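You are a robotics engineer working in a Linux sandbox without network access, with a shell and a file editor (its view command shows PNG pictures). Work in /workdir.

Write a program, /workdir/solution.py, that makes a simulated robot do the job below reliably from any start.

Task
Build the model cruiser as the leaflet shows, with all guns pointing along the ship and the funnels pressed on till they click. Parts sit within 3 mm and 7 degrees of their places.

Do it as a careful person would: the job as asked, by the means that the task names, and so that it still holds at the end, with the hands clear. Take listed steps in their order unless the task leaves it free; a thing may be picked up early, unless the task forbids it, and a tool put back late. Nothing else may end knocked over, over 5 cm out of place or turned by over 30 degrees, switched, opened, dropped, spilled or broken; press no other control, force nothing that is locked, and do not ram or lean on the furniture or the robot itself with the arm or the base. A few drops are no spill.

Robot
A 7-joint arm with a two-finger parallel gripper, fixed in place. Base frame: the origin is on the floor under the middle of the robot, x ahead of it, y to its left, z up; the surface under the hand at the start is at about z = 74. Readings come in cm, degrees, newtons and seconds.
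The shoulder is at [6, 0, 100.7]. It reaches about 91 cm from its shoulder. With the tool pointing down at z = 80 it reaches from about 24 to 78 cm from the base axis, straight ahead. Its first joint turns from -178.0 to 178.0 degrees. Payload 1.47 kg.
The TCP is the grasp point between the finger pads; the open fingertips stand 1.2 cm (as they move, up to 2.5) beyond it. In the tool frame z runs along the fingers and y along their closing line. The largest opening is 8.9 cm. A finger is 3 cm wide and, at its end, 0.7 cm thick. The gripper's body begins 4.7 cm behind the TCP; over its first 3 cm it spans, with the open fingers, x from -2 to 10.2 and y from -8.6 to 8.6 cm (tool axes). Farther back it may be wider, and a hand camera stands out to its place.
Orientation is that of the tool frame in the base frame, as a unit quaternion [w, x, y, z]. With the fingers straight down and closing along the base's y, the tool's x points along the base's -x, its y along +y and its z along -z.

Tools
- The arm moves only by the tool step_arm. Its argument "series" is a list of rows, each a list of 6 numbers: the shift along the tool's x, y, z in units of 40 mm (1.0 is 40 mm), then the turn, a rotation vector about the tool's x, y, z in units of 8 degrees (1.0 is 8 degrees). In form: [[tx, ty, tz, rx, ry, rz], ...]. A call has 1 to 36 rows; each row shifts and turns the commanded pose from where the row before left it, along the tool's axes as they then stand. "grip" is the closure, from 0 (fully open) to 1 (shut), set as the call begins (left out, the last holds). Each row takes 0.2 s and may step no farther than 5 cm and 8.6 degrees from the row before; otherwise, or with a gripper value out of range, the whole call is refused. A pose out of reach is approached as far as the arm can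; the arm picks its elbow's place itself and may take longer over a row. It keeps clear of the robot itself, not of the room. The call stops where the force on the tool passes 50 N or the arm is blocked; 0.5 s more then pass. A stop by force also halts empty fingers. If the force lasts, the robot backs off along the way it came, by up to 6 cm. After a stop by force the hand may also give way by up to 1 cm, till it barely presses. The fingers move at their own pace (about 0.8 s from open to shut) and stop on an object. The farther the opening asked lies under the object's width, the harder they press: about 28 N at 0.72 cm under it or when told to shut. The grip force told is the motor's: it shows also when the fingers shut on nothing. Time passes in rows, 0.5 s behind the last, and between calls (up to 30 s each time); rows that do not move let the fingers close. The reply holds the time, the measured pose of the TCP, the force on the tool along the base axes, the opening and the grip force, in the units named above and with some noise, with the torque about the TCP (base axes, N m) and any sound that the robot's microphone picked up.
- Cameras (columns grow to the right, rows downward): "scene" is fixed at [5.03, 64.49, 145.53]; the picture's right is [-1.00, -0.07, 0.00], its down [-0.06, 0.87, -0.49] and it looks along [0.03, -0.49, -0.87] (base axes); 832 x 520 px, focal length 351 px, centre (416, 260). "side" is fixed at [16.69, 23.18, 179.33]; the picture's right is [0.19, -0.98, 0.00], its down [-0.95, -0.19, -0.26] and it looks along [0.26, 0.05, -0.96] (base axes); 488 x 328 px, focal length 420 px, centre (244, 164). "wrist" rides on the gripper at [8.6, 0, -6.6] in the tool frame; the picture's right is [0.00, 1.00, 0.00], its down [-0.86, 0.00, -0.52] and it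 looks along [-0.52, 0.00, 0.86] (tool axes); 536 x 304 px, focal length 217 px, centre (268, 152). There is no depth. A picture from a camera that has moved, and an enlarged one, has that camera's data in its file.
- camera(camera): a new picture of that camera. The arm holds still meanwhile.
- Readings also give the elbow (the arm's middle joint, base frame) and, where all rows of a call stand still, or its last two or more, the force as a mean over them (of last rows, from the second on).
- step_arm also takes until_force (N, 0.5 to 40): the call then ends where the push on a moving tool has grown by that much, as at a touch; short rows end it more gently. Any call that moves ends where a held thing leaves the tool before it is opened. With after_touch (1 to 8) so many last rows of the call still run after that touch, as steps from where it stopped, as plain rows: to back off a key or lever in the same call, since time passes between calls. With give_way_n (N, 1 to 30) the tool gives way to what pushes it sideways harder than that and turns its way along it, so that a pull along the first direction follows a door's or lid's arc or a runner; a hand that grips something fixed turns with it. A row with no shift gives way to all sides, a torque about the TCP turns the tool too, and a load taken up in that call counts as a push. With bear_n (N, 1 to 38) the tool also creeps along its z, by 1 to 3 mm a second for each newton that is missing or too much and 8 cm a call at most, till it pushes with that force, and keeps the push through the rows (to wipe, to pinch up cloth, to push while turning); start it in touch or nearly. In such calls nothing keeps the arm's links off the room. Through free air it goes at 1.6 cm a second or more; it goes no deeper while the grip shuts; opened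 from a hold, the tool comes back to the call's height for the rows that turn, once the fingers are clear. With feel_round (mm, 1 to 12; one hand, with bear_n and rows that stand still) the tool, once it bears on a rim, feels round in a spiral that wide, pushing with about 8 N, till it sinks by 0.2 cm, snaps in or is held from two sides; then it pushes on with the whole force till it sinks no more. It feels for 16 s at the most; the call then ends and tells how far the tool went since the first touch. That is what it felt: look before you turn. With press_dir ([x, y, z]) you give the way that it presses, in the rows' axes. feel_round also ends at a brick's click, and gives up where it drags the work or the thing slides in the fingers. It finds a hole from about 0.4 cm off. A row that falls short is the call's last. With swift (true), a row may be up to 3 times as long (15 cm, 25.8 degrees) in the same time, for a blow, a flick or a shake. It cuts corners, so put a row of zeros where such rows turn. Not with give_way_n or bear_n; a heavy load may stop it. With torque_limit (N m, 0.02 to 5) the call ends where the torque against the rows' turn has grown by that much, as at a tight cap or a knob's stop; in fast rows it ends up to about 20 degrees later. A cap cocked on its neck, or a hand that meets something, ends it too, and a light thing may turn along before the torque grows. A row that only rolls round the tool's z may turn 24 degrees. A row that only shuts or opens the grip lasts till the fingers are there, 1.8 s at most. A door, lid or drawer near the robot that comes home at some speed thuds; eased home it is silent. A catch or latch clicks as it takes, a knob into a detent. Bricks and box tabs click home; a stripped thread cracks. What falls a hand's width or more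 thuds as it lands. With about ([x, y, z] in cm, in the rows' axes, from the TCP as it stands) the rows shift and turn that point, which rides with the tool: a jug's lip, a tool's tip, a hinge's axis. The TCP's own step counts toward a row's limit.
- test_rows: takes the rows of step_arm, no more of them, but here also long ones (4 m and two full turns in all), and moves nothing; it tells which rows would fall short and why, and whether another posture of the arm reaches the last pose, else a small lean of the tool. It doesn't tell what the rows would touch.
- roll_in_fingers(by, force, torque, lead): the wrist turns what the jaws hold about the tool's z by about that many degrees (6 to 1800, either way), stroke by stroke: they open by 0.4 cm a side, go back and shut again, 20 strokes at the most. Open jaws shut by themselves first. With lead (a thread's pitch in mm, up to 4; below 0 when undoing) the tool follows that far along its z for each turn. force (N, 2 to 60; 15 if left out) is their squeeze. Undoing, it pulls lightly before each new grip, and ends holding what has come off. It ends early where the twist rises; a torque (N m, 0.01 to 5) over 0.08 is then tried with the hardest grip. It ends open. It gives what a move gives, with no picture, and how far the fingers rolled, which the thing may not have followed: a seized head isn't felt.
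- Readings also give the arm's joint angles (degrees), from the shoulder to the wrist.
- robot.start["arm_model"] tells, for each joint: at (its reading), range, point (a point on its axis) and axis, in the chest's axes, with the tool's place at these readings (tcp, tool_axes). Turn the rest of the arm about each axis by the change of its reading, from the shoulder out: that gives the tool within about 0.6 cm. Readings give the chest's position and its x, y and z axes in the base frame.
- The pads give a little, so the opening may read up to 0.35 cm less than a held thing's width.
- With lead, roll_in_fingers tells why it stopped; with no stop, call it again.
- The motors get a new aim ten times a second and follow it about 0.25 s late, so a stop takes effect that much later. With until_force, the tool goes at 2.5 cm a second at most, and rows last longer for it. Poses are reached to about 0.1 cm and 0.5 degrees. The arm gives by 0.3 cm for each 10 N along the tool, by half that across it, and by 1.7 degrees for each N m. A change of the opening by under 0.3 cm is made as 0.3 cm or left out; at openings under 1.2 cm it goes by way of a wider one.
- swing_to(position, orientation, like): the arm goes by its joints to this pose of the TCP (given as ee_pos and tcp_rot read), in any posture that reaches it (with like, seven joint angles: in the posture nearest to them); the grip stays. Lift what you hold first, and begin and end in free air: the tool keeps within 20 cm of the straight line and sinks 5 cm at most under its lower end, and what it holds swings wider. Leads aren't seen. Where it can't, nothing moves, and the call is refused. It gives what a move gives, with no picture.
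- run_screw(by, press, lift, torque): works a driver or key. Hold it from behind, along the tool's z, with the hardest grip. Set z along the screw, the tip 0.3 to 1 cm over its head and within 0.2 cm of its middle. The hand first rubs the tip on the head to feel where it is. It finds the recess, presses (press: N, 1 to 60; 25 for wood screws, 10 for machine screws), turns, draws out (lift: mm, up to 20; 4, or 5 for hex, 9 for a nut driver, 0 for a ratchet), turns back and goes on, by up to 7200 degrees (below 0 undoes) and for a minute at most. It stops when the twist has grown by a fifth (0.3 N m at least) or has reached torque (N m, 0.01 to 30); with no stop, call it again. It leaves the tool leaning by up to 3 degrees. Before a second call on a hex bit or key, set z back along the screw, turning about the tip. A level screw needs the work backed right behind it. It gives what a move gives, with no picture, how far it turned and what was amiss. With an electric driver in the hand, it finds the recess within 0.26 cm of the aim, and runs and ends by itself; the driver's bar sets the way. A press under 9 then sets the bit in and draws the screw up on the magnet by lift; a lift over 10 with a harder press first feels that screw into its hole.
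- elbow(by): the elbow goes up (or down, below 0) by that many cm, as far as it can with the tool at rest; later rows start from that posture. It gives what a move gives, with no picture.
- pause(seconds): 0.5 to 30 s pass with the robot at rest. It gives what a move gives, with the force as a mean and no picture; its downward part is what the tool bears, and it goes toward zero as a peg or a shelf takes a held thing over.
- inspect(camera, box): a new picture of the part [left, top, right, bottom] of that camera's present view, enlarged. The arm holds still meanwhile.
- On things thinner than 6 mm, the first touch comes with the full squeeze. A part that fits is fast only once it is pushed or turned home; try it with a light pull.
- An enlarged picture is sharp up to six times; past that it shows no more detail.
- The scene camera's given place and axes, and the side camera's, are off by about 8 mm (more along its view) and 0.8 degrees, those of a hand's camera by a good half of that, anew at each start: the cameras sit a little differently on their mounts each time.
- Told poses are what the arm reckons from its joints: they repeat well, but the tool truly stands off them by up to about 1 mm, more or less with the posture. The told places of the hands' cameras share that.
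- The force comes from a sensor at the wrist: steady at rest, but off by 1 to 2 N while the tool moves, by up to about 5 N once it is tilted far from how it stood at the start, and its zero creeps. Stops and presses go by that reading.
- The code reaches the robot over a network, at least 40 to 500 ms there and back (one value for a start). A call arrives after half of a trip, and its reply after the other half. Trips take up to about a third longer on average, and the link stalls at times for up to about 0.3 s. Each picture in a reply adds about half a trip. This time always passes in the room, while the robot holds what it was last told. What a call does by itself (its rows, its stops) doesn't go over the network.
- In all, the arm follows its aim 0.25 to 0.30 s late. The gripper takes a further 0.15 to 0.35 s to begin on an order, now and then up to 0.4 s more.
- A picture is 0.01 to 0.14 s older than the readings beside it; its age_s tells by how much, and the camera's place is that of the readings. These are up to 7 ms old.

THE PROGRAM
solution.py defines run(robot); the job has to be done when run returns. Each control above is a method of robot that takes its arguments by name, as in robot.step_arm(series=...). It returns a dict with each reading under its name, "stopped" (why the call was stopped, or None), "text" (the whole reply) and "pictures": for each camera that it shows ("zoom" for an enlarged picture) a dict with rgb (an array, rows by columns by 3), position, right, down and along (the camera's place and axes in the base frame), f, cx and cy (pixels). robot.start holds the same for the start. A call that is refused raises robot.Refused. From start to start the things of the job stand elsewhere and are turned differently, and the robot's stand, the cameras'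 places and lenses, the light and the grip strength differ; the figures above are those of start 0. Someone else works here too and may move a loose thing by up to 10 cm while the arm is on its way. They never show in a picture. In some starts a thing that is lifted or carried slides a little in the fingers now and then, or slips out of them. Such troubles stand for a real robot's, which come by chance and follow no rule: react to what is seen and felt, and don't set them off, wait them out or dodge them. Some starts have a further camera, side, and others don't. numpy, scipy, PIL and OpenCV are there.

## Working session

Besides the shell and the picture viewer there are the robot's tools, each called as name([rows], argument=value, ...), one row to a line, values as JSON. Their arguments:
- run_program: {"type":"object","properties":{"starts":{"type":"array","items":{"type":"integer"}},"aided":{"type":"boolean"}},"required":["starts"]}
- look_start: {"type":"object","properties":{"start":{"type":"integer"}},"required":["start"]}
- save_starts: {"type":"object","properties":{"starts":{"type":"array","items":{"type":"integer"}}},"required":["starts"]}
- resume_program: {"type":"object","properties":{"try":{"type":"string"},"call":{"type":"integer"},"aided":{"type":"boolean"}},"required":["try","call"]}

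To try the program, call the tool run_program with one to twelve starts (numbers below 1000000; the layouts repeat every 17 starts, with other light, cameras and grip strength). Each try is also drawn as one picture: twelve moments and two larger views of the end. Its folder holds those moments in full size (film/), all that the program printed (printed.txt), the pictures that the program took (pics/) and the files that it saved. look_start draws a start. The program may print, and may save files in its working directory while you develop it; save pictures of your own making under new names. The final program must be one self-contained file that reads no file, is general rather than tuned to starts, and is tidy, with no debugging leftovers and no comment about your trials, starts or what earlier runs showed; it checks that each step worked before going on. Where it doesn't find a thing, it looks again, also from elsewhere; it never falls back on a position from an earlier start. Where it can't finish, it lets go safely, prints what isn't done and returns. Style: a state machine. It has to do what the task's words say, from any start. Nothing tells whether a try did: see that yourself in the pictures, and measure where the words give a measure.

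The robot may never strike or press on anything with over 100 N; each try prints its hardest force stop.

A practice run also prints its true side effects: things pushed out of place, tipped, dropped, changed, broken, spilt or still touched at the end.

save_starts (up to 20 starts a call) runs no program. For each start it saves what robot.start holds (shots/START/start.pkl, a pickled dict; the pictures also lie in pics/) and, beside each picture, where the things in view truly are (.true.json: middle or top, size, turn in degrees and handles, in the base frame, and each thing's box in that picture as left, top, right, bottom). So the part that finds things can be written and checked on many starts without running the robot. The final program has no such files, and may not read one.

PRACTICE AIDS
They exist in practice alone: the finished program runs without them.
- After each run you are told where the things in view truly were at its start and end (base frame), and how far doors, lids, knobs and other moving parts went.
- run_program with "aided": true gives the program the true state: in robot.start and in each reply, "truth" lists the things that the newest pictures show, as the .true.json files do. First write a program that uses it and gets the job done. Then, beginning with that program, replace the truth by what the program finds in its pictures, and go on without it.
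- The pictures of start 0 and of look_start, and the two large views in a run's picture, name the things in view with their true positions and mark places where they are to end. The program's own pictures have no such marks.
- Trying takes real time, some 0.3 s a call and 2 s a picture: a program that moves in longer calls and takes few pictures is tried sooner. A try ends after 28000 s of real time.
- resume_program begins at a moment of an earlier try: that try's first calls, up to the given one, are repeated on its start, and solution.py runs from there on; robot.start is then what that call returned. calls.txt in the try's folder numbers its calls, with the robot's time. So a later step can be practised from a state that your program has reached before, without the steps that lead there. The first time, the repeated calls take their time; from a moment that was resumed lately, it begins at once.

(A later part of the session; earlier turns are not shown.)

```bash
cd /workdir; ls; ls dev; wc -l dev/*.py solution.py
```

```text
__pycache__
dev
pics
runs
shots
solution.py
start0
v
arm.py
b
bench.py
build.sh
cal0.pkl
debug.py
dv.py
dy
e1.py
e2.py
e3.py
e4.py
e5.py
ed.py
geom.py
head.py
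job.py
kin.py
ks
lg
measure_parts.py
models.py
mont.py
off.py
offsurvey.py
plan.py
remeasure.py
replay.py
rs
st
survey.py
tl
vis.py
xlib.py
   118 dev/arm.py
   196 dev/bench.py
    77 dev/debug.py
     9 dev/dv.py
    43 dev/e1.py
    20 dev/e2.py
    16 dev/e3.py
    32 dev/e4.py
     9 dev/e5.py
     5 dev/ed.py
   223 dev/geom.py
    24 dev/head.py
   789 dev/job.py
    99 dev/kin.py
    49 dev/measure_parts.py
   191 dev/models.py
    11 dev/mont.py
    36 dev/off.py
    18 dev/offsurvey.py
   287 dev/plan.py
    19 dev/remeasure.py
    16 dev/replay.py
   241 dev/survey.py
   229 dev/vis.py
    47 dev/xlib.py
  2441 solution.py
  5245 total
```

```bash
cd /workdir; cat dev/plan.py
```

```text
# ---------------------------------------------------------------- choosing a grasp

# How a thing gets to a goal: the grip's width, the opening to come with, and the thing's pose in the hand.
Plan = collections.namedtuple('Plan', 'cost thing width opening pick in_hand goal rough')

BACK = 5.0  # the hand comes and goes this far along its fingers
HOVER = 1.6  # above what a part goes onto
LET_GO = 0.8  # how much wider than the part the fingers open
SPARES = (1.7, 0.9)  # how much wider they come to it
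STEEPEST = 63.0
SIDESTEPS = np.c_[circle(3.5, 8), np.zeros(8)]  # ways to draw a part out from under something
PAD_SPOTS = np.stack(np.meshgrid(np.arange(-2.4, 2.5, 0.2), np.arange(-0.5, 3.0, 0.05)), -1).reshape(-1, 2)


def lift_of(kind):
    return max(3.5, kind.lead + 0.8)


def backed(tool, by=BACK):
    return tool @ pose((0, 0, -by))


def comings_and_goings(tools, rise):
    """Tool poses as they are, then raised, then backed off."""
    return np.array([tools, pose(rise * UP) @ tools, backed(tools)])


def eased(bench, tools, pivots, rise, most):
    """For each tool pose, its cost and a small sideways roll about its pivot that helps the arm to reach it."""
    def costs_of(poses):
        arm = Posture(comings_and_goings(poses, rise))
        lean = arm.lean[:len(poses)]
        costs = arm.strain.reshape(3, -1).max(0) + (lean / 32) ** 2 + lean / 60
        return np.where(lean < STEEPEST, costs, np.inf), arm.stretch.reshape(3, -1).max(0)

    rolls = np.tile(np.eye(4), (len(tools), 1, 1))
    costs, stretch = costs_of(tools)
    far = np.flatnonzero((stretch > FULL_STRETCH - 0.5) & (stretch < FULL_STRETCH + 0.5 * most))
    for share in (-1, -0.5, 0.5, 1) if len(far) else ():
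        roll = np.tile(np.eye(4), (len(far), 1, 1))
        roll[:, :3, :3] = Rotation.from_rotvec(unit(np.cross(UP, tools[far, :3, 1])) * share * most * DEG).as_matrix()
        roll[:, :3, 3] = pivots[far] - np.einsum('nij,nj->ni', roll[:, :3, :3], pivots[far])
        trial = costs_of(roll @ tools[far])[0] + 1 + 3 * abs(share)
        better = trial < costs[far]
        costs[far[better]], rolls[far[better]] = trial[better], roll[better]
    able = np.isfinite(costs)
    if able.any():
        costs[able] += np.where(bench.arm_clear((rolls @ tools)[able]), 0, np.inf)
    return costs, rolls


def pad_placings(grip, grasp, floors):
    """(cost, grasp) for a few ways to lay the pads on a part; floors are planes, in its frame, to keep above."""
    tip, length, rotation = fingertip(grip.width), grip.span[1] - grip.span[0], grasp[:3, :3]
    middles, upright = np.c_[PAD_SPOTS[:, 0], 0 * PAD_SPOTS[:, 0], tip - PAD_SPOTS[:, 1]], grip.frame[:3, 2] @ rotation
    line = middles[:, None] + np.linspace(-0.48, 0.48, 25)[:, None] * length * upright
    across, along = grip.skew * np.abs(upright[::-2])
    touching = ((np.abs(line[..., 0]) < PAD_HALF - 0.12 - across)
                & (line[..., 2] < tip - 0.06 - along) & (line[..., 2] > tip - 3.4))
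    contact = touching.mean(1) * length
    off_middle = np.abs((line[..., 0] * touching).sum(1)) / touching.sum(1).clip(1)
    costs = np.where(contact < 0.35, np.inf, 5 * (1 - contact / min(0.85 * length, 2.0)).clip(0) ** 2)
    costs += 0.4 * off_middle ** 2 + 0.15 * PAD_SPOTS[:, 1]
    if abs(upright[2]) < 0.5:  # the pads touch along their ends, and must reach well past that line
        costs += 10 * (0.55 - ((tip - line[..., 2]) * touching).max(1)).clip(0) ** 2
    corners = np.array([(x, y * (grip.width / 2 + 1.3), tip) for x in (-PAD_HALF, PAD_HALF) for y in (-1, 1)])
    for plane in np.array(floors) @ grasp:
        height = plane[3] + (corners @ plane[:3]).min() - middles @ plane[:3]
        costs += np.where(height < 0.02, np.inf, 25 * (0.34 - height).clip(0) ** 2 + 6 * (height < 0.1))
    bands = np.digitize(PAD_SPOTS[:, 0], (-1.1, -0.7, -0.3, 0.3, 0.7, 1.1))
    best = sorted((np.argmin(np.where(bands == band, costs, np.inf)) for band in range(7)), key=costs.__getitem__)
    return [(costs[k], grasp @ pose(-middles[k])) for k in best if np.isfinite(costs[k])]


def way_out(bench, tool, width, load, rise, sidesteps):
    """The shifts, each from the start, by which a load gets up by rise: straight, or after a sidestep; or None."""
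    def clear(by, carried, margin=0.08):
        return bench.clearance(shifted(tool, by), width, carried, margin) >= margin

    if clear(rise / 2 * UP, None) and clear(rise * UP, load, 0.2):
        return [rise * UP]
    for step in sidesteps:
        way = [0.4 * UP, step + 0.4 * UP, step + rise * UP]
        if (clear(way[2], load, 0.5) and np.isfinite(Posture([shifted(tool, by) for by in way]).strain).all()
                and all(clear(share * step + way[0], load) for share in (0.25, 0.5, 0.75, 1))):
            return way
    return None


def tightness(bench, part, tool, width, opening, rise, sidesteps=()):
    """The cost of the room round a hand that comes to a part or leaves it, and that holds it up by rise."""
    whole, load = bench.plus(part), (part.shape, inv(tool) @ part.place)
    if (not np.isfinite(Posture(comings_and_goings(tool, rise)).strain).all()
            or any(whole.clearance(backed(tool, by), opening, None, 0.08) < 0.08 for by in (0, 1.5, 3, BACK))
            or bench.clearance(tool, width, None, 0.08) < 0.08):
        return np.inf
    way = way_out(bench, tool, width, load, rise, sidesteps)
    if way is None:
        return np.inf
    return 2 * (len(way) - 1) + 3 * (1 - bench.clearance(shifted(tool, 0.5 * UP), opening, None, 0.75) / 0.75) ** 2


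def rough_grips(thing):
    """Grips from all sides on a thing as it lies; it may turn as the fingers close."""
    grips = CAPSIZED_GRIPS * is_capsized(thing)
    for way in range(0, 180, 8):
        x, y, z = apply(flat(0, 0, 0, -way) @ as_it_lies(thing), thing.shape.cloud).T
        ends = x < x.min() + 0.1, x > x.max() - 0.1
        sides, width = [y[end].mean() for end in ends], np.ptp(x)
        middle = turn(UP, way)[:2, :2] @ (x.min() + width / 2, np.mean(sides))
        if width < WIDEST - 0.9:
            grips.append(Grip(way, middle, width, (0, min(z[end].max() for end in ends)), 6 * np.ptp(sides) / width,
                              min(np.ptp(sides) / 2, 0.7), inv(as_it_lies(thing))))
    return grips


def plan_move(bench, thing, goals, most=np.inf, rough=False):
    """The cheapest plan, if one costs less than most, that takes a thing to one of the goals (cost, pose)."""
    kind, bench, grasps = thing.kind, bench.without(thing), []
    for grip, flip in itertools.product(rough_grips(thing) if rough else kind.grips, (-90, 90)):
        level = grip.frame @ flat(*grip.middle, np.mean(grip.span), grip.heading + flip) @ np.diag([-1.0, 1, -1, 1])
        if abs((thing.place @ level)[2, 1]) < 0.45:
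            pitched = [level @ nudge((0, 0, 0, 0, pitch, 0)) for pitch in np.arange(-180, 180, 2.5 if rough else 7.5)]
            grasps += [(grip, grasp) for grasp in pitched if (thing.place @ grasp)[2, 2] < -math.cos(STEEPEST * DEG)]
    if not grasps or not goals:
        return None
    tools = np.array([backed(grasp, 2.0) for _, grasp in grasps])
    anchors = apply(thing.place, [grasp[:3, 3] for _, grasp in grasps])
    pick_costs, pick_rolls = eased(bench, thing.place @ tools, anchors, lift_of(kind), 10.0)
    shunned = [way for other, way in bench.shunned if other is kind]
    pick_costs += [grip.cost + 1.5 * sum(np.abs(grasp[:3, :3] - way).max() < 0.3 for way in shunned)
                   for grip, grasp in grasps]
    pairs = np.array(list(itertools.product(np.flatnonzero(np.isfinite(pick_costs)), range(len(goals))))).reshape(-1, 2)
    if not len(pairs):
        return None
    places = np.array([place for _, place in goals])[pairs[:, 1]]
    costs, rolls = eased(bench, places @ tools[pairs[:, 0]], places[:, :3, 3], kind.lead + HOVER, 5.0)
    costs += [pick_costs[g] + goals[k][0] for g, k in pairs]

    known, best = {}, None

    def room(place, tool, width, opening, at_start):
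        key = (np.round(tool, 2) + 0.0).tobytes(), opening, at_start
        if key not in known:
            rise, sidesteps = (lift_of(kind), SIDESTEPS) if at_start else (kind.lead + HOVER, ())
            known[key] = tightness(bench, Thing(kind, place), tool, width, opening, rise, sidesteps)
        return known[key]

    @functools.lru_cache(None)
    def placings(g, *floors):
        under = (pick_rolls[g] @ thing.place)[2] - (0, 0, 0, lowest(kind.shape, thing.place))
        return pad_placings(*grasps[g], (under,) + floors)

    @functools.lru_cache(None)
    def gets_at(g):
        width, start = grasps[g][0].width, pick_rolls[g] @ thing.place
        return any(room(thing.place, start @ laid, width, min(width + SPARES[-1], WIDEST), True) < np.inf
                   for _, laid in placings(g))

    for n in np.argsort(costs):
        if costs[n] >= most or len(known) > 6000:
            break
        g, goal = pairs[n, 0], rolls[n] @ places[n]
        grip, start = grasps[g][0], pick_rolls[g] @ thing.place
        level = places[n, 2, 3] if places[n, 2, 3] > TABLE + DECK - 0.5 and kind is not TUB else TABLE
        for cost, laid in placings(g, tuple((goal[2] - (0, 0, 0, level)).round(3))) if gets_at(g) else ():
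            cost += costs[n]
            if cost < most:
                cost += room(goal, goal @ laid, grip.width, grip.width + LET_GO, False)
            for spare in SPARES if cost < most else ():
                opening = min(grip.width + spare, WIDEST)
                total = cost + 0.4 * (SPARES[0] - spare) + room(thing.place, start @ laid, grip.width, opening, True)
                if total < most and gap_between(hand(grip.width + 0.35), laid, kind.shape, np.eye(4), 0.05) >= 0.05:
                    best = Plan(total, thing, grip.width, opening, start @ laid, inv(laid), goal, rough)
                    most = total - 0.05
    return best


def plan_release(bench, kind, in_hand, width, goals):
    """The best of the goals (cost, pose) for a part that is in the hand already, or None."""
    places = np.array([place for _, place in goals]).reshape(-1, 4, 4)
    costs, rolls = eased(bench, places @ inv(in_hand), places[:, :3, 3], kind.lead + HOVER, 5.0)
    costs += [cost for cost, _ in goals]
    best, most = None, np.inf
    for n in np.argsort(costs)[:200]:
        if costs[n] < most:
            there = Thing(kind, rolls[n] @ places[n])
            tool = there.place @ inv(in_hand)
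            cost = costs[n] + tightness(bench, there, tool, width, width + LET_GO, kind.lead + HOVER)
            if cost < most:
                best, most = there.place, cost - 0.05
    return best


def in_all_turns(kind, goals):
    """Goals (cost, pose) for a kind of part, each in all the turns in which the part looks the same."""
    return [(cost, place @ flat(0, 0, 0, 360 * k / kind.folds)) for cost, place in goals for k in range(kind.folds)]


def free_frames(bench, thing, spots):
    """For a few handy places on the mat, the (cost, level frame) of each turn in which the thing has room there."""
    def distances(clouds):
        return spatial.cKDTree(np.concatenate(clouds)[:, :2]).query(points)[0]

    outline, yaws = apply(rests(thing.kind)[0], thing.shape.cloud)[:, :2], np.arange(0, 360, 30)
    outline = outline[np.unique((outline / 1.2).round(), axis=0, return_index=True)[1]]
    points = spots[:, None, None, :2] + np.array([outline @ turn(UP, yaw)[:2, :2].T for yaw in yaws])
    clouds = {t: apply(t.place, t.shape.cloud) for t in bench.without(thing).things if t.kind.name != 'obstacle'}
    gaps = distances(list(clouds.values())).min(2)
    to_tall = distances([cloud for t, cloud in clouds.items() if t.kind in (HULL, HOLDER, MAST)]).min(2)
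    on_mat = distances([spots]).max(2) < 4
    costs = np.where(on_mat & (gaps > 1.5), np.maximum(4.5 - gaps, 10 - to_tall).clip(0), np.inf)
    reach = np.linalg.norm((spots - SHOULDER)[:, :2], axis=1)
    merits = np.abs(reach - 50) / 8 + np.linalg.norm(spots - thing.middle, axis=1) / 50
    merits += (costs.min(1) + np.median(costs.clip(0, 12), axis=1)) / 2
    chosen = []
    for k in np.argsort(merits)[:np.isfinite(merits).sum()]:
        if len(chosen) < 5 and all(np.linalg.norm(spots[k] - spots[other]) > 5 for other in chosen):
            chosen.append(k)
    return [sorted(((cost / 2, flat(*spots[k], yaw)) for cost, yaw in zip(costs[k], yaws) if cost < np.inf),
                   key=lambda stop: stop[0]) for k in chosen]


def stops_for(thing, frames):
    """(cost, pose) of the ways to set a thing down in these frames that leave it no farther from upright."""
    return [(cost + 2 * (1 - rest[2, 2]), frame @ rest) for rest in rests(thing.kind)
            if rest[2, 2] > thing.place[2, 2] - 0.4 and np.abs(rest[2, :3]).max() > 0.99
            for cost, frame in frames[:1 if thing.kind.folds > 2 and abs(rest[2, 2]) > 0.99 else None]]


def can_grip(bench, thing):
    return plan_move(bench, thing, [(0.0, thing.place)])


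def plan_detour(bench, thing, spots, goals, most):
    """The first of the fewest moves on the mat after which one, for less than most, takes a thing to a goal."""
    best, kind, scene = None, thing.kind, bench.without(thing)
    falls = (0,) if as_supplied(thing) else (0, 0.5, 1.0)  # leaning fingers may have to let go of a low part early
    for frames in free_frames(bench, thing, spots) if can_grip(bench, thing) else ():
        stops, ahead = stops_for(thing, frames), goals
        for limit in (most,) if as_supplied(thing) else (most, np.inf, np.inf):
            plans = [plan_move(scene, Thing(kind, place), ahead, limit) for _, place in stops]
            ahead = in_all_turns(kind, [(cost + plan.cost + 8 * fall, shifted(place, fall * UP))
                                        for (cost, place), plan in zip(stops, plans) if plan for fall in falls])
            stops = [stop for stop, plan in zip(stops, plans) if not plan]
            best = plan_move(bench, thing, ahead, best.cost if best else np.inf) or best
            if best:
                break
        if best and (best.cost < 18 or not as_supplied(thing)):
            break
    return best


def plan_aside(bench, thing, spots):
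    """A plan that takes a thing to a free place on the mat, with a rough grip if no proper one reaches it."""
    places = free_frames(bench, thing, spots)
    ways = (False, 1, places), (True, 1 + thing.kind.folds // 12, places[:2])
    plans = (plan_move(bench, thing, in_all_turns(thing.kind, stops_for(thing, frames))[::step], rough=rough)
             for rough, step, some in ways for frames in some)
    return next(filter(None, plans), None)


def teeters(kind, frames):
    """(cost, pose) of the ways to hold a part on an edge of its foot so that, let go, it drops into one of the frames."""
    rest, (length, width) = rests(kind)[0], kind.shape.high[:2]
    leans = [(0.0, (0, width * side, 0), (-45 * side, 0)) for side in (-1, 1)]
    leans += [(degrees / 5, (length * side, 0, 0), (0, degrees * side)) for side in (-1, 1) for degrees in (58, 66, 74)]
    return [(cost + extra, frame @ moved(rest, np.array(edge), (0, 0, 0, *tilt, 0)))
            for cost, frame in frames for extra, edge, tilt in leans]


def plan_righting(bench, thing, spots):
    """A plan that tips a capsized part back onto its foot, or else one that turns it on the mat so that this can be done."""
    places, kind = free_frames(bench, thing, spots), thing.kind
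    for frames in places:
        plan = plan_move(bench, thing, teeters(kind, frames), rough=True)
        if plan:
            return plan
    for frames in places[:2]:
        stops = [(cost, place) for cost, place in stops_for(thing, frames) if place[2, :3] @ thing.place[2, :3] > 0.7
                 and plan_move(bench.without(thing), Thing(kind, place), teeters(kind, frames), rough=True)]
        plan = plan_move(bench, thing, stops) or plan_move(bench, thing, stops, rough=True)
        if plan:
            return plan
    return None
```

```bash
cd /workdir; sed -n 1,420p dev/job.py
```

```text
# ---------------------------------------------------------------- the job

State = enum.Enum('State', 'FIND_HULL SURVEY CHOOSE SEARCH STUDY APPROACH GRASP CARRY RETHINK ALIGN FIND_AGAIN '
                           'LOWER PRESS RELEASE CHECK INSPECT FINISH DONE')

SURVEY_POINTS = ((-20, 0), (-20, -20), (2, -20), (24, -20), (24, 0), (2, 0))  # on the table, in the hull's axes
SQUEEZE = 0.8  # how much narrower than a part the fingers are told to close
TOUCH = 5.0  # newtons
PRESSES = (24.0, 31.0, 38.0)  # newtons on a funnel, till it clicks
GIVE = 0.065  # cm that the arm gives for each newton
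MOST_TRIES = 16  # of each seat

GRIP_MIDDLE = np.array([0.0, 0.0, 1.7])
FIRMLY_HELD = (0.1, 0.06, 0.08, 0.6, 1.2, 1.5)  # in the tool's axes
SLID = (0.5, 0.06, 0.4, 0.6, 8.0, 2.0)
SEATED = play(0.1, 0.1, 1.5, 4.0)

# Where a part is tried after it has landed on top of what it should go onto: along the line of sight, and across it.
RETRIES = [(0, 0), (0, 0), (0.14, 0), (-0.14, 0), (0, 0.14), (0, -0.14), (0.27, 0), (-0.27, 0)]

# What a step may break off with; the hand must not be left holding or touching things then.
FAULTS = ArithmeticError, AttributeError, LookupError, TypeError, ValueError, cv2.error


class Dropped(Exception):
    """The part has left the fingers."""


class Load:
    """A part in the fingers. If final, aim is its goal in the frame of its seat; else a pose on the mat."""

    def __init__(self, plan, width, in_hand, aim, final):
        self.thing, self.kind, self.width, self.aim, self.final = plan.thing, plan.thing.kind, width, aim, final
        self.rough = plan.rough  # whether it has to be looked for once it is set down
        self.least_width = 0.3 if plan.rough else max(width - 0.4, plan.width - SQUEEZE + 0.25)
        self.gripped = self.in_hand = in_hand  # as it is known to have been gripped, and as it was last seen
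        self.target = None  # where its foot is to end, as last seen
        self.counts = collections.Counter()


def misplacement(kind, place, wanted):
    """How far a part is from a pose, in cm and in degrees."""
    off, middle = inv(wanted) @ place, kind.shape.middle * UP
    twist = 0 if kind.folds > 2 else wrap(heading(off[:, 0]) * kind.folds) / kind.folds
    return np.linalg.norm(apply(off, middle) - middle), math.hypot(twist, angle(off[:3, 2], UP))


def fit_in_hand(bench, kind, gripped, views):
    """Fits a held part to a near and a wide view. The fit has its pose in the hand, and tells if it has slid."""
    def fit_from(in_hand, spread=SLID, shown=views, reaches=FINE, fitter=Fit):
        fit = bench.fit(Thing(kind, tool @ in_hand), shown, spread, reaches, fitter, tool @ pose(GRIP_MIDDLE))
        fit.in_hand, fit.slid = inv(tool) @ fit.place, spread is SLID
        return fit

    def slides(along_x, along_z, swings):
        return [moved(gripped, GRIP_MIDDLE, (x, 0, z, 0, swing, 0))
                for x, z, swing in itertools.product(along_x, along_z, swings)]

    def merit(fit):
        """A long swing is unlikely, and so is a slide uphill."""
        before, after = (Thing(kind, tool @ in_hand) for in_hand in (gripped, fit.in_hand))
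        swing = np.linalg.norm(six_of(inv(before.place) @ after.place)[3:])
        return (fit.match * min(fit.length / (0.6 * firm.length + 0.01), 1) - swing / 1000
                - 0.15 * (after.middle[2] > before.middle[2] + 0.5))

    tool = views[0].tool
    firm = fit_from(gripped, FIRMLY_HELD, fitter=surest_fit)
    strained = (np.abs(firm.values[:6]) > 2.5 * np.array(FIRMLY_HELD)).any()
    if firm.match > 0.8 and not strained:
        return firm
    twisted = [gripped @ flat(0, 0, 0, yaw) for yaw in (-28, -14, 14, 28) if kind in TURRETS]
    fits = [fit_from(start) for start in slides((-0.8, 0, 0.8), (0, 0.8), [0]) + slides([0], [0], (-15, 15)) + twisted]
    if max(fit.match for fit in fits + [firm]) < 0.68:
        rough = [fit_from(start, SLID, views[1:], (0.6, 0.35, 0.2))
                 for start in slides(np.arange(-2, 3) * 0.8, np.arange(-1, 3) * 0.8, range(-90, 91, 15))]
        rough.sort(key=lambda fit: -fit.score * min(fit.length, firm.length))
        fits += [fit_from(fit.in_hand) for fit in rough[:5]]
    slid = max(fits, key=merit)
    return slid if merit(slid) > firm.match + (-0.02 if strained else 0.08) else firm


class Builder:
    """The state machine: each state is the method of its name, and returns the next state."""

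    def __init__(self, robot):
        self.robot, self.arm, self.bench = robot, Arm(robot), Bench()
        self.wide_view = None  # of the hull and all round it
        self.spots = np.zeros((0, 3))  # places on the mat
        self.seat = self.plan = self.load = None
        self.final = False  # whether the plan ends at the seat, not on the mat
        self.lost_at, self.doubtful = None, []
        self.changed = self.knocked = False  # what may have happened to the ship since it was last looked over
        self.tries = collections.Counter()
        self.clicked, self.given_up = set(), set()  # names of seats

    def run(self):
        state = State.FIND_HULL
        if RESUME: state = restore(self)  #DEV
        while state is not State.DONE:
            log('STATE', state.name, self.seat.name if self.seat else '', self.robot.calls)  #DEV
            if state is State.CHOOSE: checkpoint(self)  #DEV
            if STOP_AT and state is State.APPROACH and self.seat.name == STOP_AT and self.final: state = State.FINISH  #DEV
            if state is State.CHOOSE and time.process_time() > 1500: state = State.FINISH  #DEV
            try:
                state = getattr(self, state.name.lower())()
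            except Dropped:
                log('DROPPED', self.load.kind.name, state.name, self.held().middle, sound(self.arm.text))  #DEV
                self.knocked |= self.over_ship(self.held().middle, 5)
                self.shun_grasp()
                state, self.load = self.lose(self.held().middle), None
            except (self.robot.Refused, *FAULTS) as error:
                import traceback; log('FAULT', traceback.format_exc())  #DEV
                print('The step %s broke off: %s' % (state.name, error))
                state = self.after_fault()
        undone = [seat.name for seat in SEATS if not self.is_done(seat)]
        print('Not done: ' + '; '.join(undone) if undone else 'The cruiser is built.')

    # What the states share

    def built(self):
        """The hull and the parts that are in their seats, by name."""
        return {t.seat.name if t.seat else 'hull': t for t in self.bench.things if t.seat or t.kind is HULL}

    def is_done(self, seat):
        return seat.name in self.built() and (seat.kind is not FUNNEL or seat.name in self.clicked)

    def loose(self, *kinds):
        return [t for t in self.bench.things if t.kind in kinds and not t.seat]

    def over_ship(self, point, margin=0.0):
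        return bool((np.abs(apply(inv(self.bench.hull.place), point)[:2]) < HULL.shape.high[:2] + margin).all())

    def missing(self):
        kinds = [seat.kind for seat in SEATS] + [HOLDER]
        for thing in self.bench.things:
            if thing.kind in kinds:
                kinds.remove(thing.kind)
        return kinds

    def lose(self, point, tumbled=True):
        """Begins a search for something that was last known near a point; one view may do if it is likely to stand."""
        self.lost_at, self.tries['search'] = point, int(tumbled)
        return State.SEARCH

    def look_for(self, thing, tumbled=False):
        """Begins a search for a thing that is not where it was thought to be."""
        self.rise()
        self.bench = self.bench.without(thing)
        return self.lose(thing.middle, tumbled or not as_supplied(thing))

    def after_fault(self):
        """Where to go on after a step has broken off; after several such faults the job is given up."""
        self.tries['faults'] += 1
        if self.tries['faults'] > 4:
            return State.FINISH if self.tries['faults'] < 7 else State.DONE
        if self.bench.white is None:
            return State.FIND_HULL
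        self.knocked = True
        return State.RETHINK if self.load else State.CHOOSE

    def shun_grasp(self):
        self.bench.shunned += ((self.plan.thing.kind, inv(self.plan.in_hand)[:3, :3]),)

    def miss(self):
        """After a plan that did not get hold of its part: another grasp is favoured, and the surroundings looked at."""
        self.shun_grasp()
        self.rise()
        return self.lose(self.plan.thing.middle, tumbled=not as_supplied(self.plan.thing))

    def seat_place(self, seat):
        under = [self.seat_place(other) for other in SEATS if other.name == seat.base]
        return (under[0] if under else self.bench.hull.place) @ seat.offset

    def held(self):
        return Thing(self.load.kind, self.arm.pose @ self.load.in_hand)

    def goal(self):
        return self.seat_place(self.seat) @ self.load.aim if self.load.final else self.load.aim

    def height(self):
        return self.held().place[2, 3] - self.load.target[2]

    def check_load(self):
        if self.load and self.arm.opening < self.load.least_width:
            raise Dropped

    def travel(self, goal):
        """Takes the hand and its load to a tool pose; False if it does not get there."""
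        if self.arm.out_of_posture(45 if self.load else 30):
            self.rise()
        return self.take_route(goal)

    def take_route(self, goal):
        arm, load = self.arm, self.load
        carried = ((load.kind.shape, load.in_hand), (2 * SWING,) * load.rough + (SWING, ROOM)) if load else ()
        route = None if goal is None else self.bench.route(arm.polar(), polar(goal), arm.opening, *carried)
        if route is None:
            log('NO ROUTE', goal is None)  #DEV
            return False
        if TROUBLE and self.load: route = trouble(self, route)  #DEV
        way = [arm.pose] + route
        arm.follow(route)
        self.check_load()
        if arm.is_at(goal):
            return True
        log('NOT THERE', six_of(inv(arm.pose) @ goal), Posture(goal).joints, arm.force)  #DEV
        if arm.stopped or np.linalg.norm(arm.force) > TOUCH:
            here = int(np.argmin([np.abs(tool - arm.pose).sum() for tool in way]))
            arm.straight(*way[max(here - 2, 0):max(here, 1)][::-1])
            self.knocked = True
            self.check_load()
        return False

    def rise(self):
        """Takes the hand up into free air, and sets the arm's posture right there."""
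        high = self.arm.polar()
        high[1:5] = np.clip(high[1], 42, 62), max(high[2], TABLE + (38 if self.load else 32)), 0, 0
        high[5] = np.clip(high[5], -120, 120)
        self.take_route(from_polar(high))
        if self.arm.pose[2, 3] > TABLE + 27:
            self.arm.straighten()

    def lift(self):
        """Takes a part that has just been gripped up from where it lies."""
        plan, start, rise = self.plan, self.arm.pose, lift_of(self.load.kind)
        way = way_out(self.bench, plan.pick, plan.width, (plan.thing.shape, plan.in_hand), rise, SIDESTEPS)
        log('LIFT', way)  #DEV
        self.arm.straight(*(shifted(start, by) for by in way or [rise * UP]), step=0.8)
        self.check_load()

    def overlook(self, point, distance=41, twist=0, lean=20, width=51):
        """A view of a point from above, square to the hull but for twist; None if the hand cannot get there."""
        twist += wrap(heading(self.bench.hull.place[:, 1]) - heading(point - SHOULDER))
        if self.travel(self.bench.viewpoint(point, distance, twist, lean, self.arm.opening)):
            return self.arm.look(point, width) if width else self.arm.look()
        return None

    def overlook_all(self, twist=0):
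        frame = on_table(self.bench.hull)
        views = [self.overlook(apply(frame, (x, y, 0)), twist=twist) for x, y in SURVEY_POINTS]
        return [view for view in views if view]

    def move_ship(self, place):
        change = place @ inv(self.bench.hull.place)
        for thing in self.built().values():
            thing.place = change @ thing.place

    def locate_base(self, seat, views, scene):
        """The pose of what a seat is on, as these near views show it; None if the ship is not as expected."""
        built, point = self.built(), self.seat_place(seat)[:3, 3]
        ship = scene.fit_together(built.values(), views, pose(point), play(0.15, 0.08, 0.15, 0.3), FINE)
        log('SHIP', ship.match, ship.values)  #DEV
        if ship.match < 0.55:
            return None
        base = Thing(built[seat.base].kind, ship.change @ built[seat.base].place)
        scene = scene.without(built[seat.base])
        if base.kind is MAST:
            fit = scene.fit(base, views, play(0.04, 0.02, 1.5, 0.1), FINE, frame=pose(base.place[:3, 3]))
        else:
            twist = 0.1 if base.kind is HULL else 0.7
            fit = scene.fit(base, views, play(0.04, 0.03, 0.15, twist), FINE[2:], frame=pose(point))
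        log('BASE', fit.match, fit.values)  #DEV
        if np.linalg.norm(ship.values[:2]) > 0.15 or abs(ship.values[5]) > 0.3:
            self.move_ship(moved(built['hull'].place, point, ship.values[:6] * (1, 1, 0, 0, 0, 1)))
        return fit.place

    def look_at_load(self):
        """Near and wide views of the load and what lies under it, and the load's fit to them."""
        arm, load, held = self.arm, self.load, self.held()
        foot = held.place[:3, 3]
        under = foot - min(np.linalg.norm(self.goal()[:3, 3] + load.kind.lead * UP - foot), 2.5) * UP
        focus = foot if load.kind is MAST else (held.middle + foot + under) / 3
        views = [arm.look(focus, 13), arm.look(held.middle, 34)]
        self.check_load()
        dump('align', self, views)  #DEV
        fit = fit_in_hand(self.bench, load.kind, load.gripped, views)
        log('HELD', load.kind.name, fit.match, fit.values)  #DEV
        if fit.slid: log('SLID', load.kind.name, six_of(shifted(fit.in_hand, -GRIP_MIDDLE) @ inv(shifted(load.gripped, -GRIP_MIDDLE))))  #DEV
        if fit.match > 0.45:
            load.in_hand = fit.in_hand
            load.gripped = fit.in_hand if fit.slid else load.gripped
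        return views, fit

    def judge(self, thing, views):
        """Fits a part that was put in its seat. The fit has its place on the ship, and tells if it sits right."""
        seat, kind = thing.seat, thing.kind
        base = self.locate_base(seat, views, self.bench)
        wanted, scene = self.seat_place(seat) if base is None else base @ seat.offset, self.bench.without(thing)
        expected = Thing(kind, wanted)
        fit = scene.fit(expected, views, SEATED, FINE)
        if kind in TURRETS:  # it may have turned on its peg
            yaws = (-6, 6) if fit.match > 0.7 else range(6, 360, 12)
            turned = [scene.fit(Thing(kind, wanted @ flat(0, 0, 0, yaw)), views, SEATED, FINE[1:], Fit) for yaw in yaws]
            fit = max([fit] + turned, key=lambda f: f.match + 0.03 * (f is fit))
        if fit.match < 0.7:
            fit = max(fit, scene.fit(expected, views, ANYHOW, (0.9,) + FINE), key=lambda f: f.match)
        distance, turned = misplacement(kind, fit.place, wanted)
        leaning = kind in (MAST, TUB) and angle((wanted if kind is TUB else fit.place)[:3, 2], UP) > 1.5
        fit.right, fit.on_ship = fit.match > 0.55 and distance < 0.24 and turned < 4.5 and not leaning, base is not None
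        log('CHECK', seat.name, fit.right, fit.match, fit.values, np.array([distance, turned])); keep('check', views[0], [Thing(kind, fit.place)], scene.things)  #DEV
        fit.place = self.seat_place(seat) @ inv(wanted) @ fit.place
        return fit

    def examine(self, thing, twists):
        """The best judgement of a part from near by, with the hand as it is or turned by these twists; or None."""
        arm, fits = self.arm, []
        for twist in twists:
            if any(fit.right and fit.on_ship for fit in fits) or sum(fit.match > 0.7 for fit in fits) == 2:
                break
            if twist is None:
                in_sight = self.bench.in_view(thing, arm.pose, arm.opening) > 0.2
            else:
                turned = wrap(arm.polar()[5] + twist)
                in_sight = self.travel(self.bench.viewpoint(thing.middle, 20, turned, 0, arm.opening, thing))
            if in_sight:
                views = [arm.look(thing.middle, 3.5 * (thing.shape.radius + 1.2)), arm.look(thing.middle, 34)]
                dump('check', self, views)  #DEV
                fits.append(self.judge(thing, views))
        return max(fits, key=lambda fit: fit.match + 0.1 * fit.right + 0.1 * fit.on_ship, default=None)

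    def unseat(self, thing, fit):
        """Counts a part as loose again, with all that stands on it; as missing if the fit has not found it."""
        log('WRONG', thing.seat.name)  #DEV
        riders = [t for t in self.built().values() if t.seat and t.seat.base == thing.seat.name]
        if any(t.seat and t.seat.name in self.clicked for t in [thing] + riders):
            print('The %s is out of place and cannot be taken off.' % thing.seat.name)
            self.given_up.add(thing.seat.name)
            return
        for rider in riders:
            self.unseat(rider, None)
        thing.seat = None
        if fit and fit.match > 0.6:
            thing.place = fit.place
        elif fit:
            self.look_for(thing)

    def forget_moved(self, views):
        """Takes the loose things off the bench that these views would have to show, but do not."""
        for thing in self.loose(*KINDS):
            showing = [view for view in views if view.shows(apply(thing.place, thing.shape.corners)).all()
                       and self.bench.in_view(thing, view.tool, view.opening) > 0.7]
            if showing and not is_there(self.bench.fit(thing, showing, ANYHOW, (0.4, 0.25, 0.15))):
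                log('GONE', thing.kind.name, thing.middle)  #DEV
                self.bench = self.bench.without(thing)

    def find_seated(self, views):
        """Counts a missing part as in its seat where the views show it there, till the ship is looked over."""
        for seat in (s for s in SEATS if self.tries[s.name] and s.name not in self.given_up):
            if seat.name not in self.built() and seat.base in self.built() and seat.kind in self.missing():
                thing = Thing(seat.kind, self.seat_place(seat))
                fit = self.bench.fit(thing, views, SEATED, FINE[1:4])
                log('IN SEAT?', seat.name, fit.score, fit.match, fit.values)  #DEV
                if is_there(fit) and fit.match > 0.6 and not self.bench.overlaps(thing):
                    thing.seat, self.knocked = seat, True
                    self.bench.things.append(thing)

    def plan_for(self, seat):
        """The next plan toward filling a seat, and whether it ends there."""
        bench, goals, plan = self.bench, in_all_turns(seat.kind, [(0.0, self.seat_place(seat))]), None
        strays = sorted((t for t in self.loose(*KINDS) if is_perched(t)), key=lambda t: -t.middle[2])
        if strays and [t.kind for t in strays] != [seat.kind]:
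            plan = next(filter(None, (plan_aside(bench, stray, self.spots) for stray in strays)), None)
            if plan:
                return plan, False
        if seat.name in self.built():
            return plan_move(bench, self.built()[seat.name], goals), True
        parts = [t for t in strays if t.kind is seat.kind] or self.loose(seat.kind)
        for part in parts:
            plan = plan_move(bench, part, goals, plan.cost if plan else np.inf) or plan
        for part in sorted(parts, key=as_supplied, reverse=True) if not plan or plan.cost > 11 else ():
            detour = plan_detour(bench, part, self.spots, goals, plan.cost - 3 if plan else 20)
            if detour:
                return detour, False
        return (plan, True) if plan else (next(filter(None, map(self.clear_way, parts)), None), False)

    def clear_way(self, part):
        """A plan that takes a part that cannot go to its seat, or a loose part that is near it, to a free place."""
        gaps = {t: gap_between(part.shape, part.place, t.shape, t.place, 6.0)
                for t in self.loose(*KINDS) if t is not part and not t.shoved}
        near = sorted((t for t in gaps if gaps[t] < 6.0), key=lambda t: gaps[t] - t.middle[2])
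        for thing in near + [part] if can_grip(self.bench.without(*near), part) else [part] + near:
            plan = plan_aside(self.bench, thing, self.spots)
            if plan:
                thing.shoved = True
                return plan
        return None

    def fetch_early(self):
        """A plan that takes a part to a free place before the growing ship gets in the way of the hand, or None."""
        fixed = self.bench.without(*self.loose(*KINDS))
        for part in self.loose(*KINDS):
            if part.kind.grips and not part.may_wait and not is_perched(part) and self.tries['fetch'] < 20:
                earlier = SEATS[:max(k for k, seat in enumerate(SEATS) if seat.kind is part.kind)]
                grown = fixed.plus(*(Thing(s.kind, self.seat_place(s)) for s in earlier if s.name not in self.built()))
                now, later = can_grip(fixed, part), can_grip(grown, part)
                if not now or not later or later.cost > now.cost + 1.5:
                    plan = plan_aside(self.bench, part, self.spots)
                    log('FETCH', part.kind.name, now and now.cost, later and later.cost, bool(plan))  #DEV
                    if plan:
                        self.tries['fetch'] += 1
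                        return plan
                part.may_wait = True
        return None

    # The states

    def find_hull(self):
        guesses = [find_hull(View(picture, opening=self.arm.opening if name == 'wrist' else None))
                   for name, picture in self.robot.start['pictures'].items()]
        points = [place[:3, 3] - DECK * UP for score, place in sorted(guesses, key=lambda g: -g[0]) if score > 0.3]
        points += [from_polar((bearing, 60, TABLE, 0, 0, 0))[:3, 3] for bearing in (0, 40, 80, -40, -80)]
        for point in points:
            for _ in range(2):
                if not self.travel(self.bench.viewpoint(point, 46, 0, 20)):
                    break
                self.arm.straighten()
                self.wide_view = self.arm.look()
                score, place = find_hull(self.wide_view)
                if score < 0.48:
                    break
```

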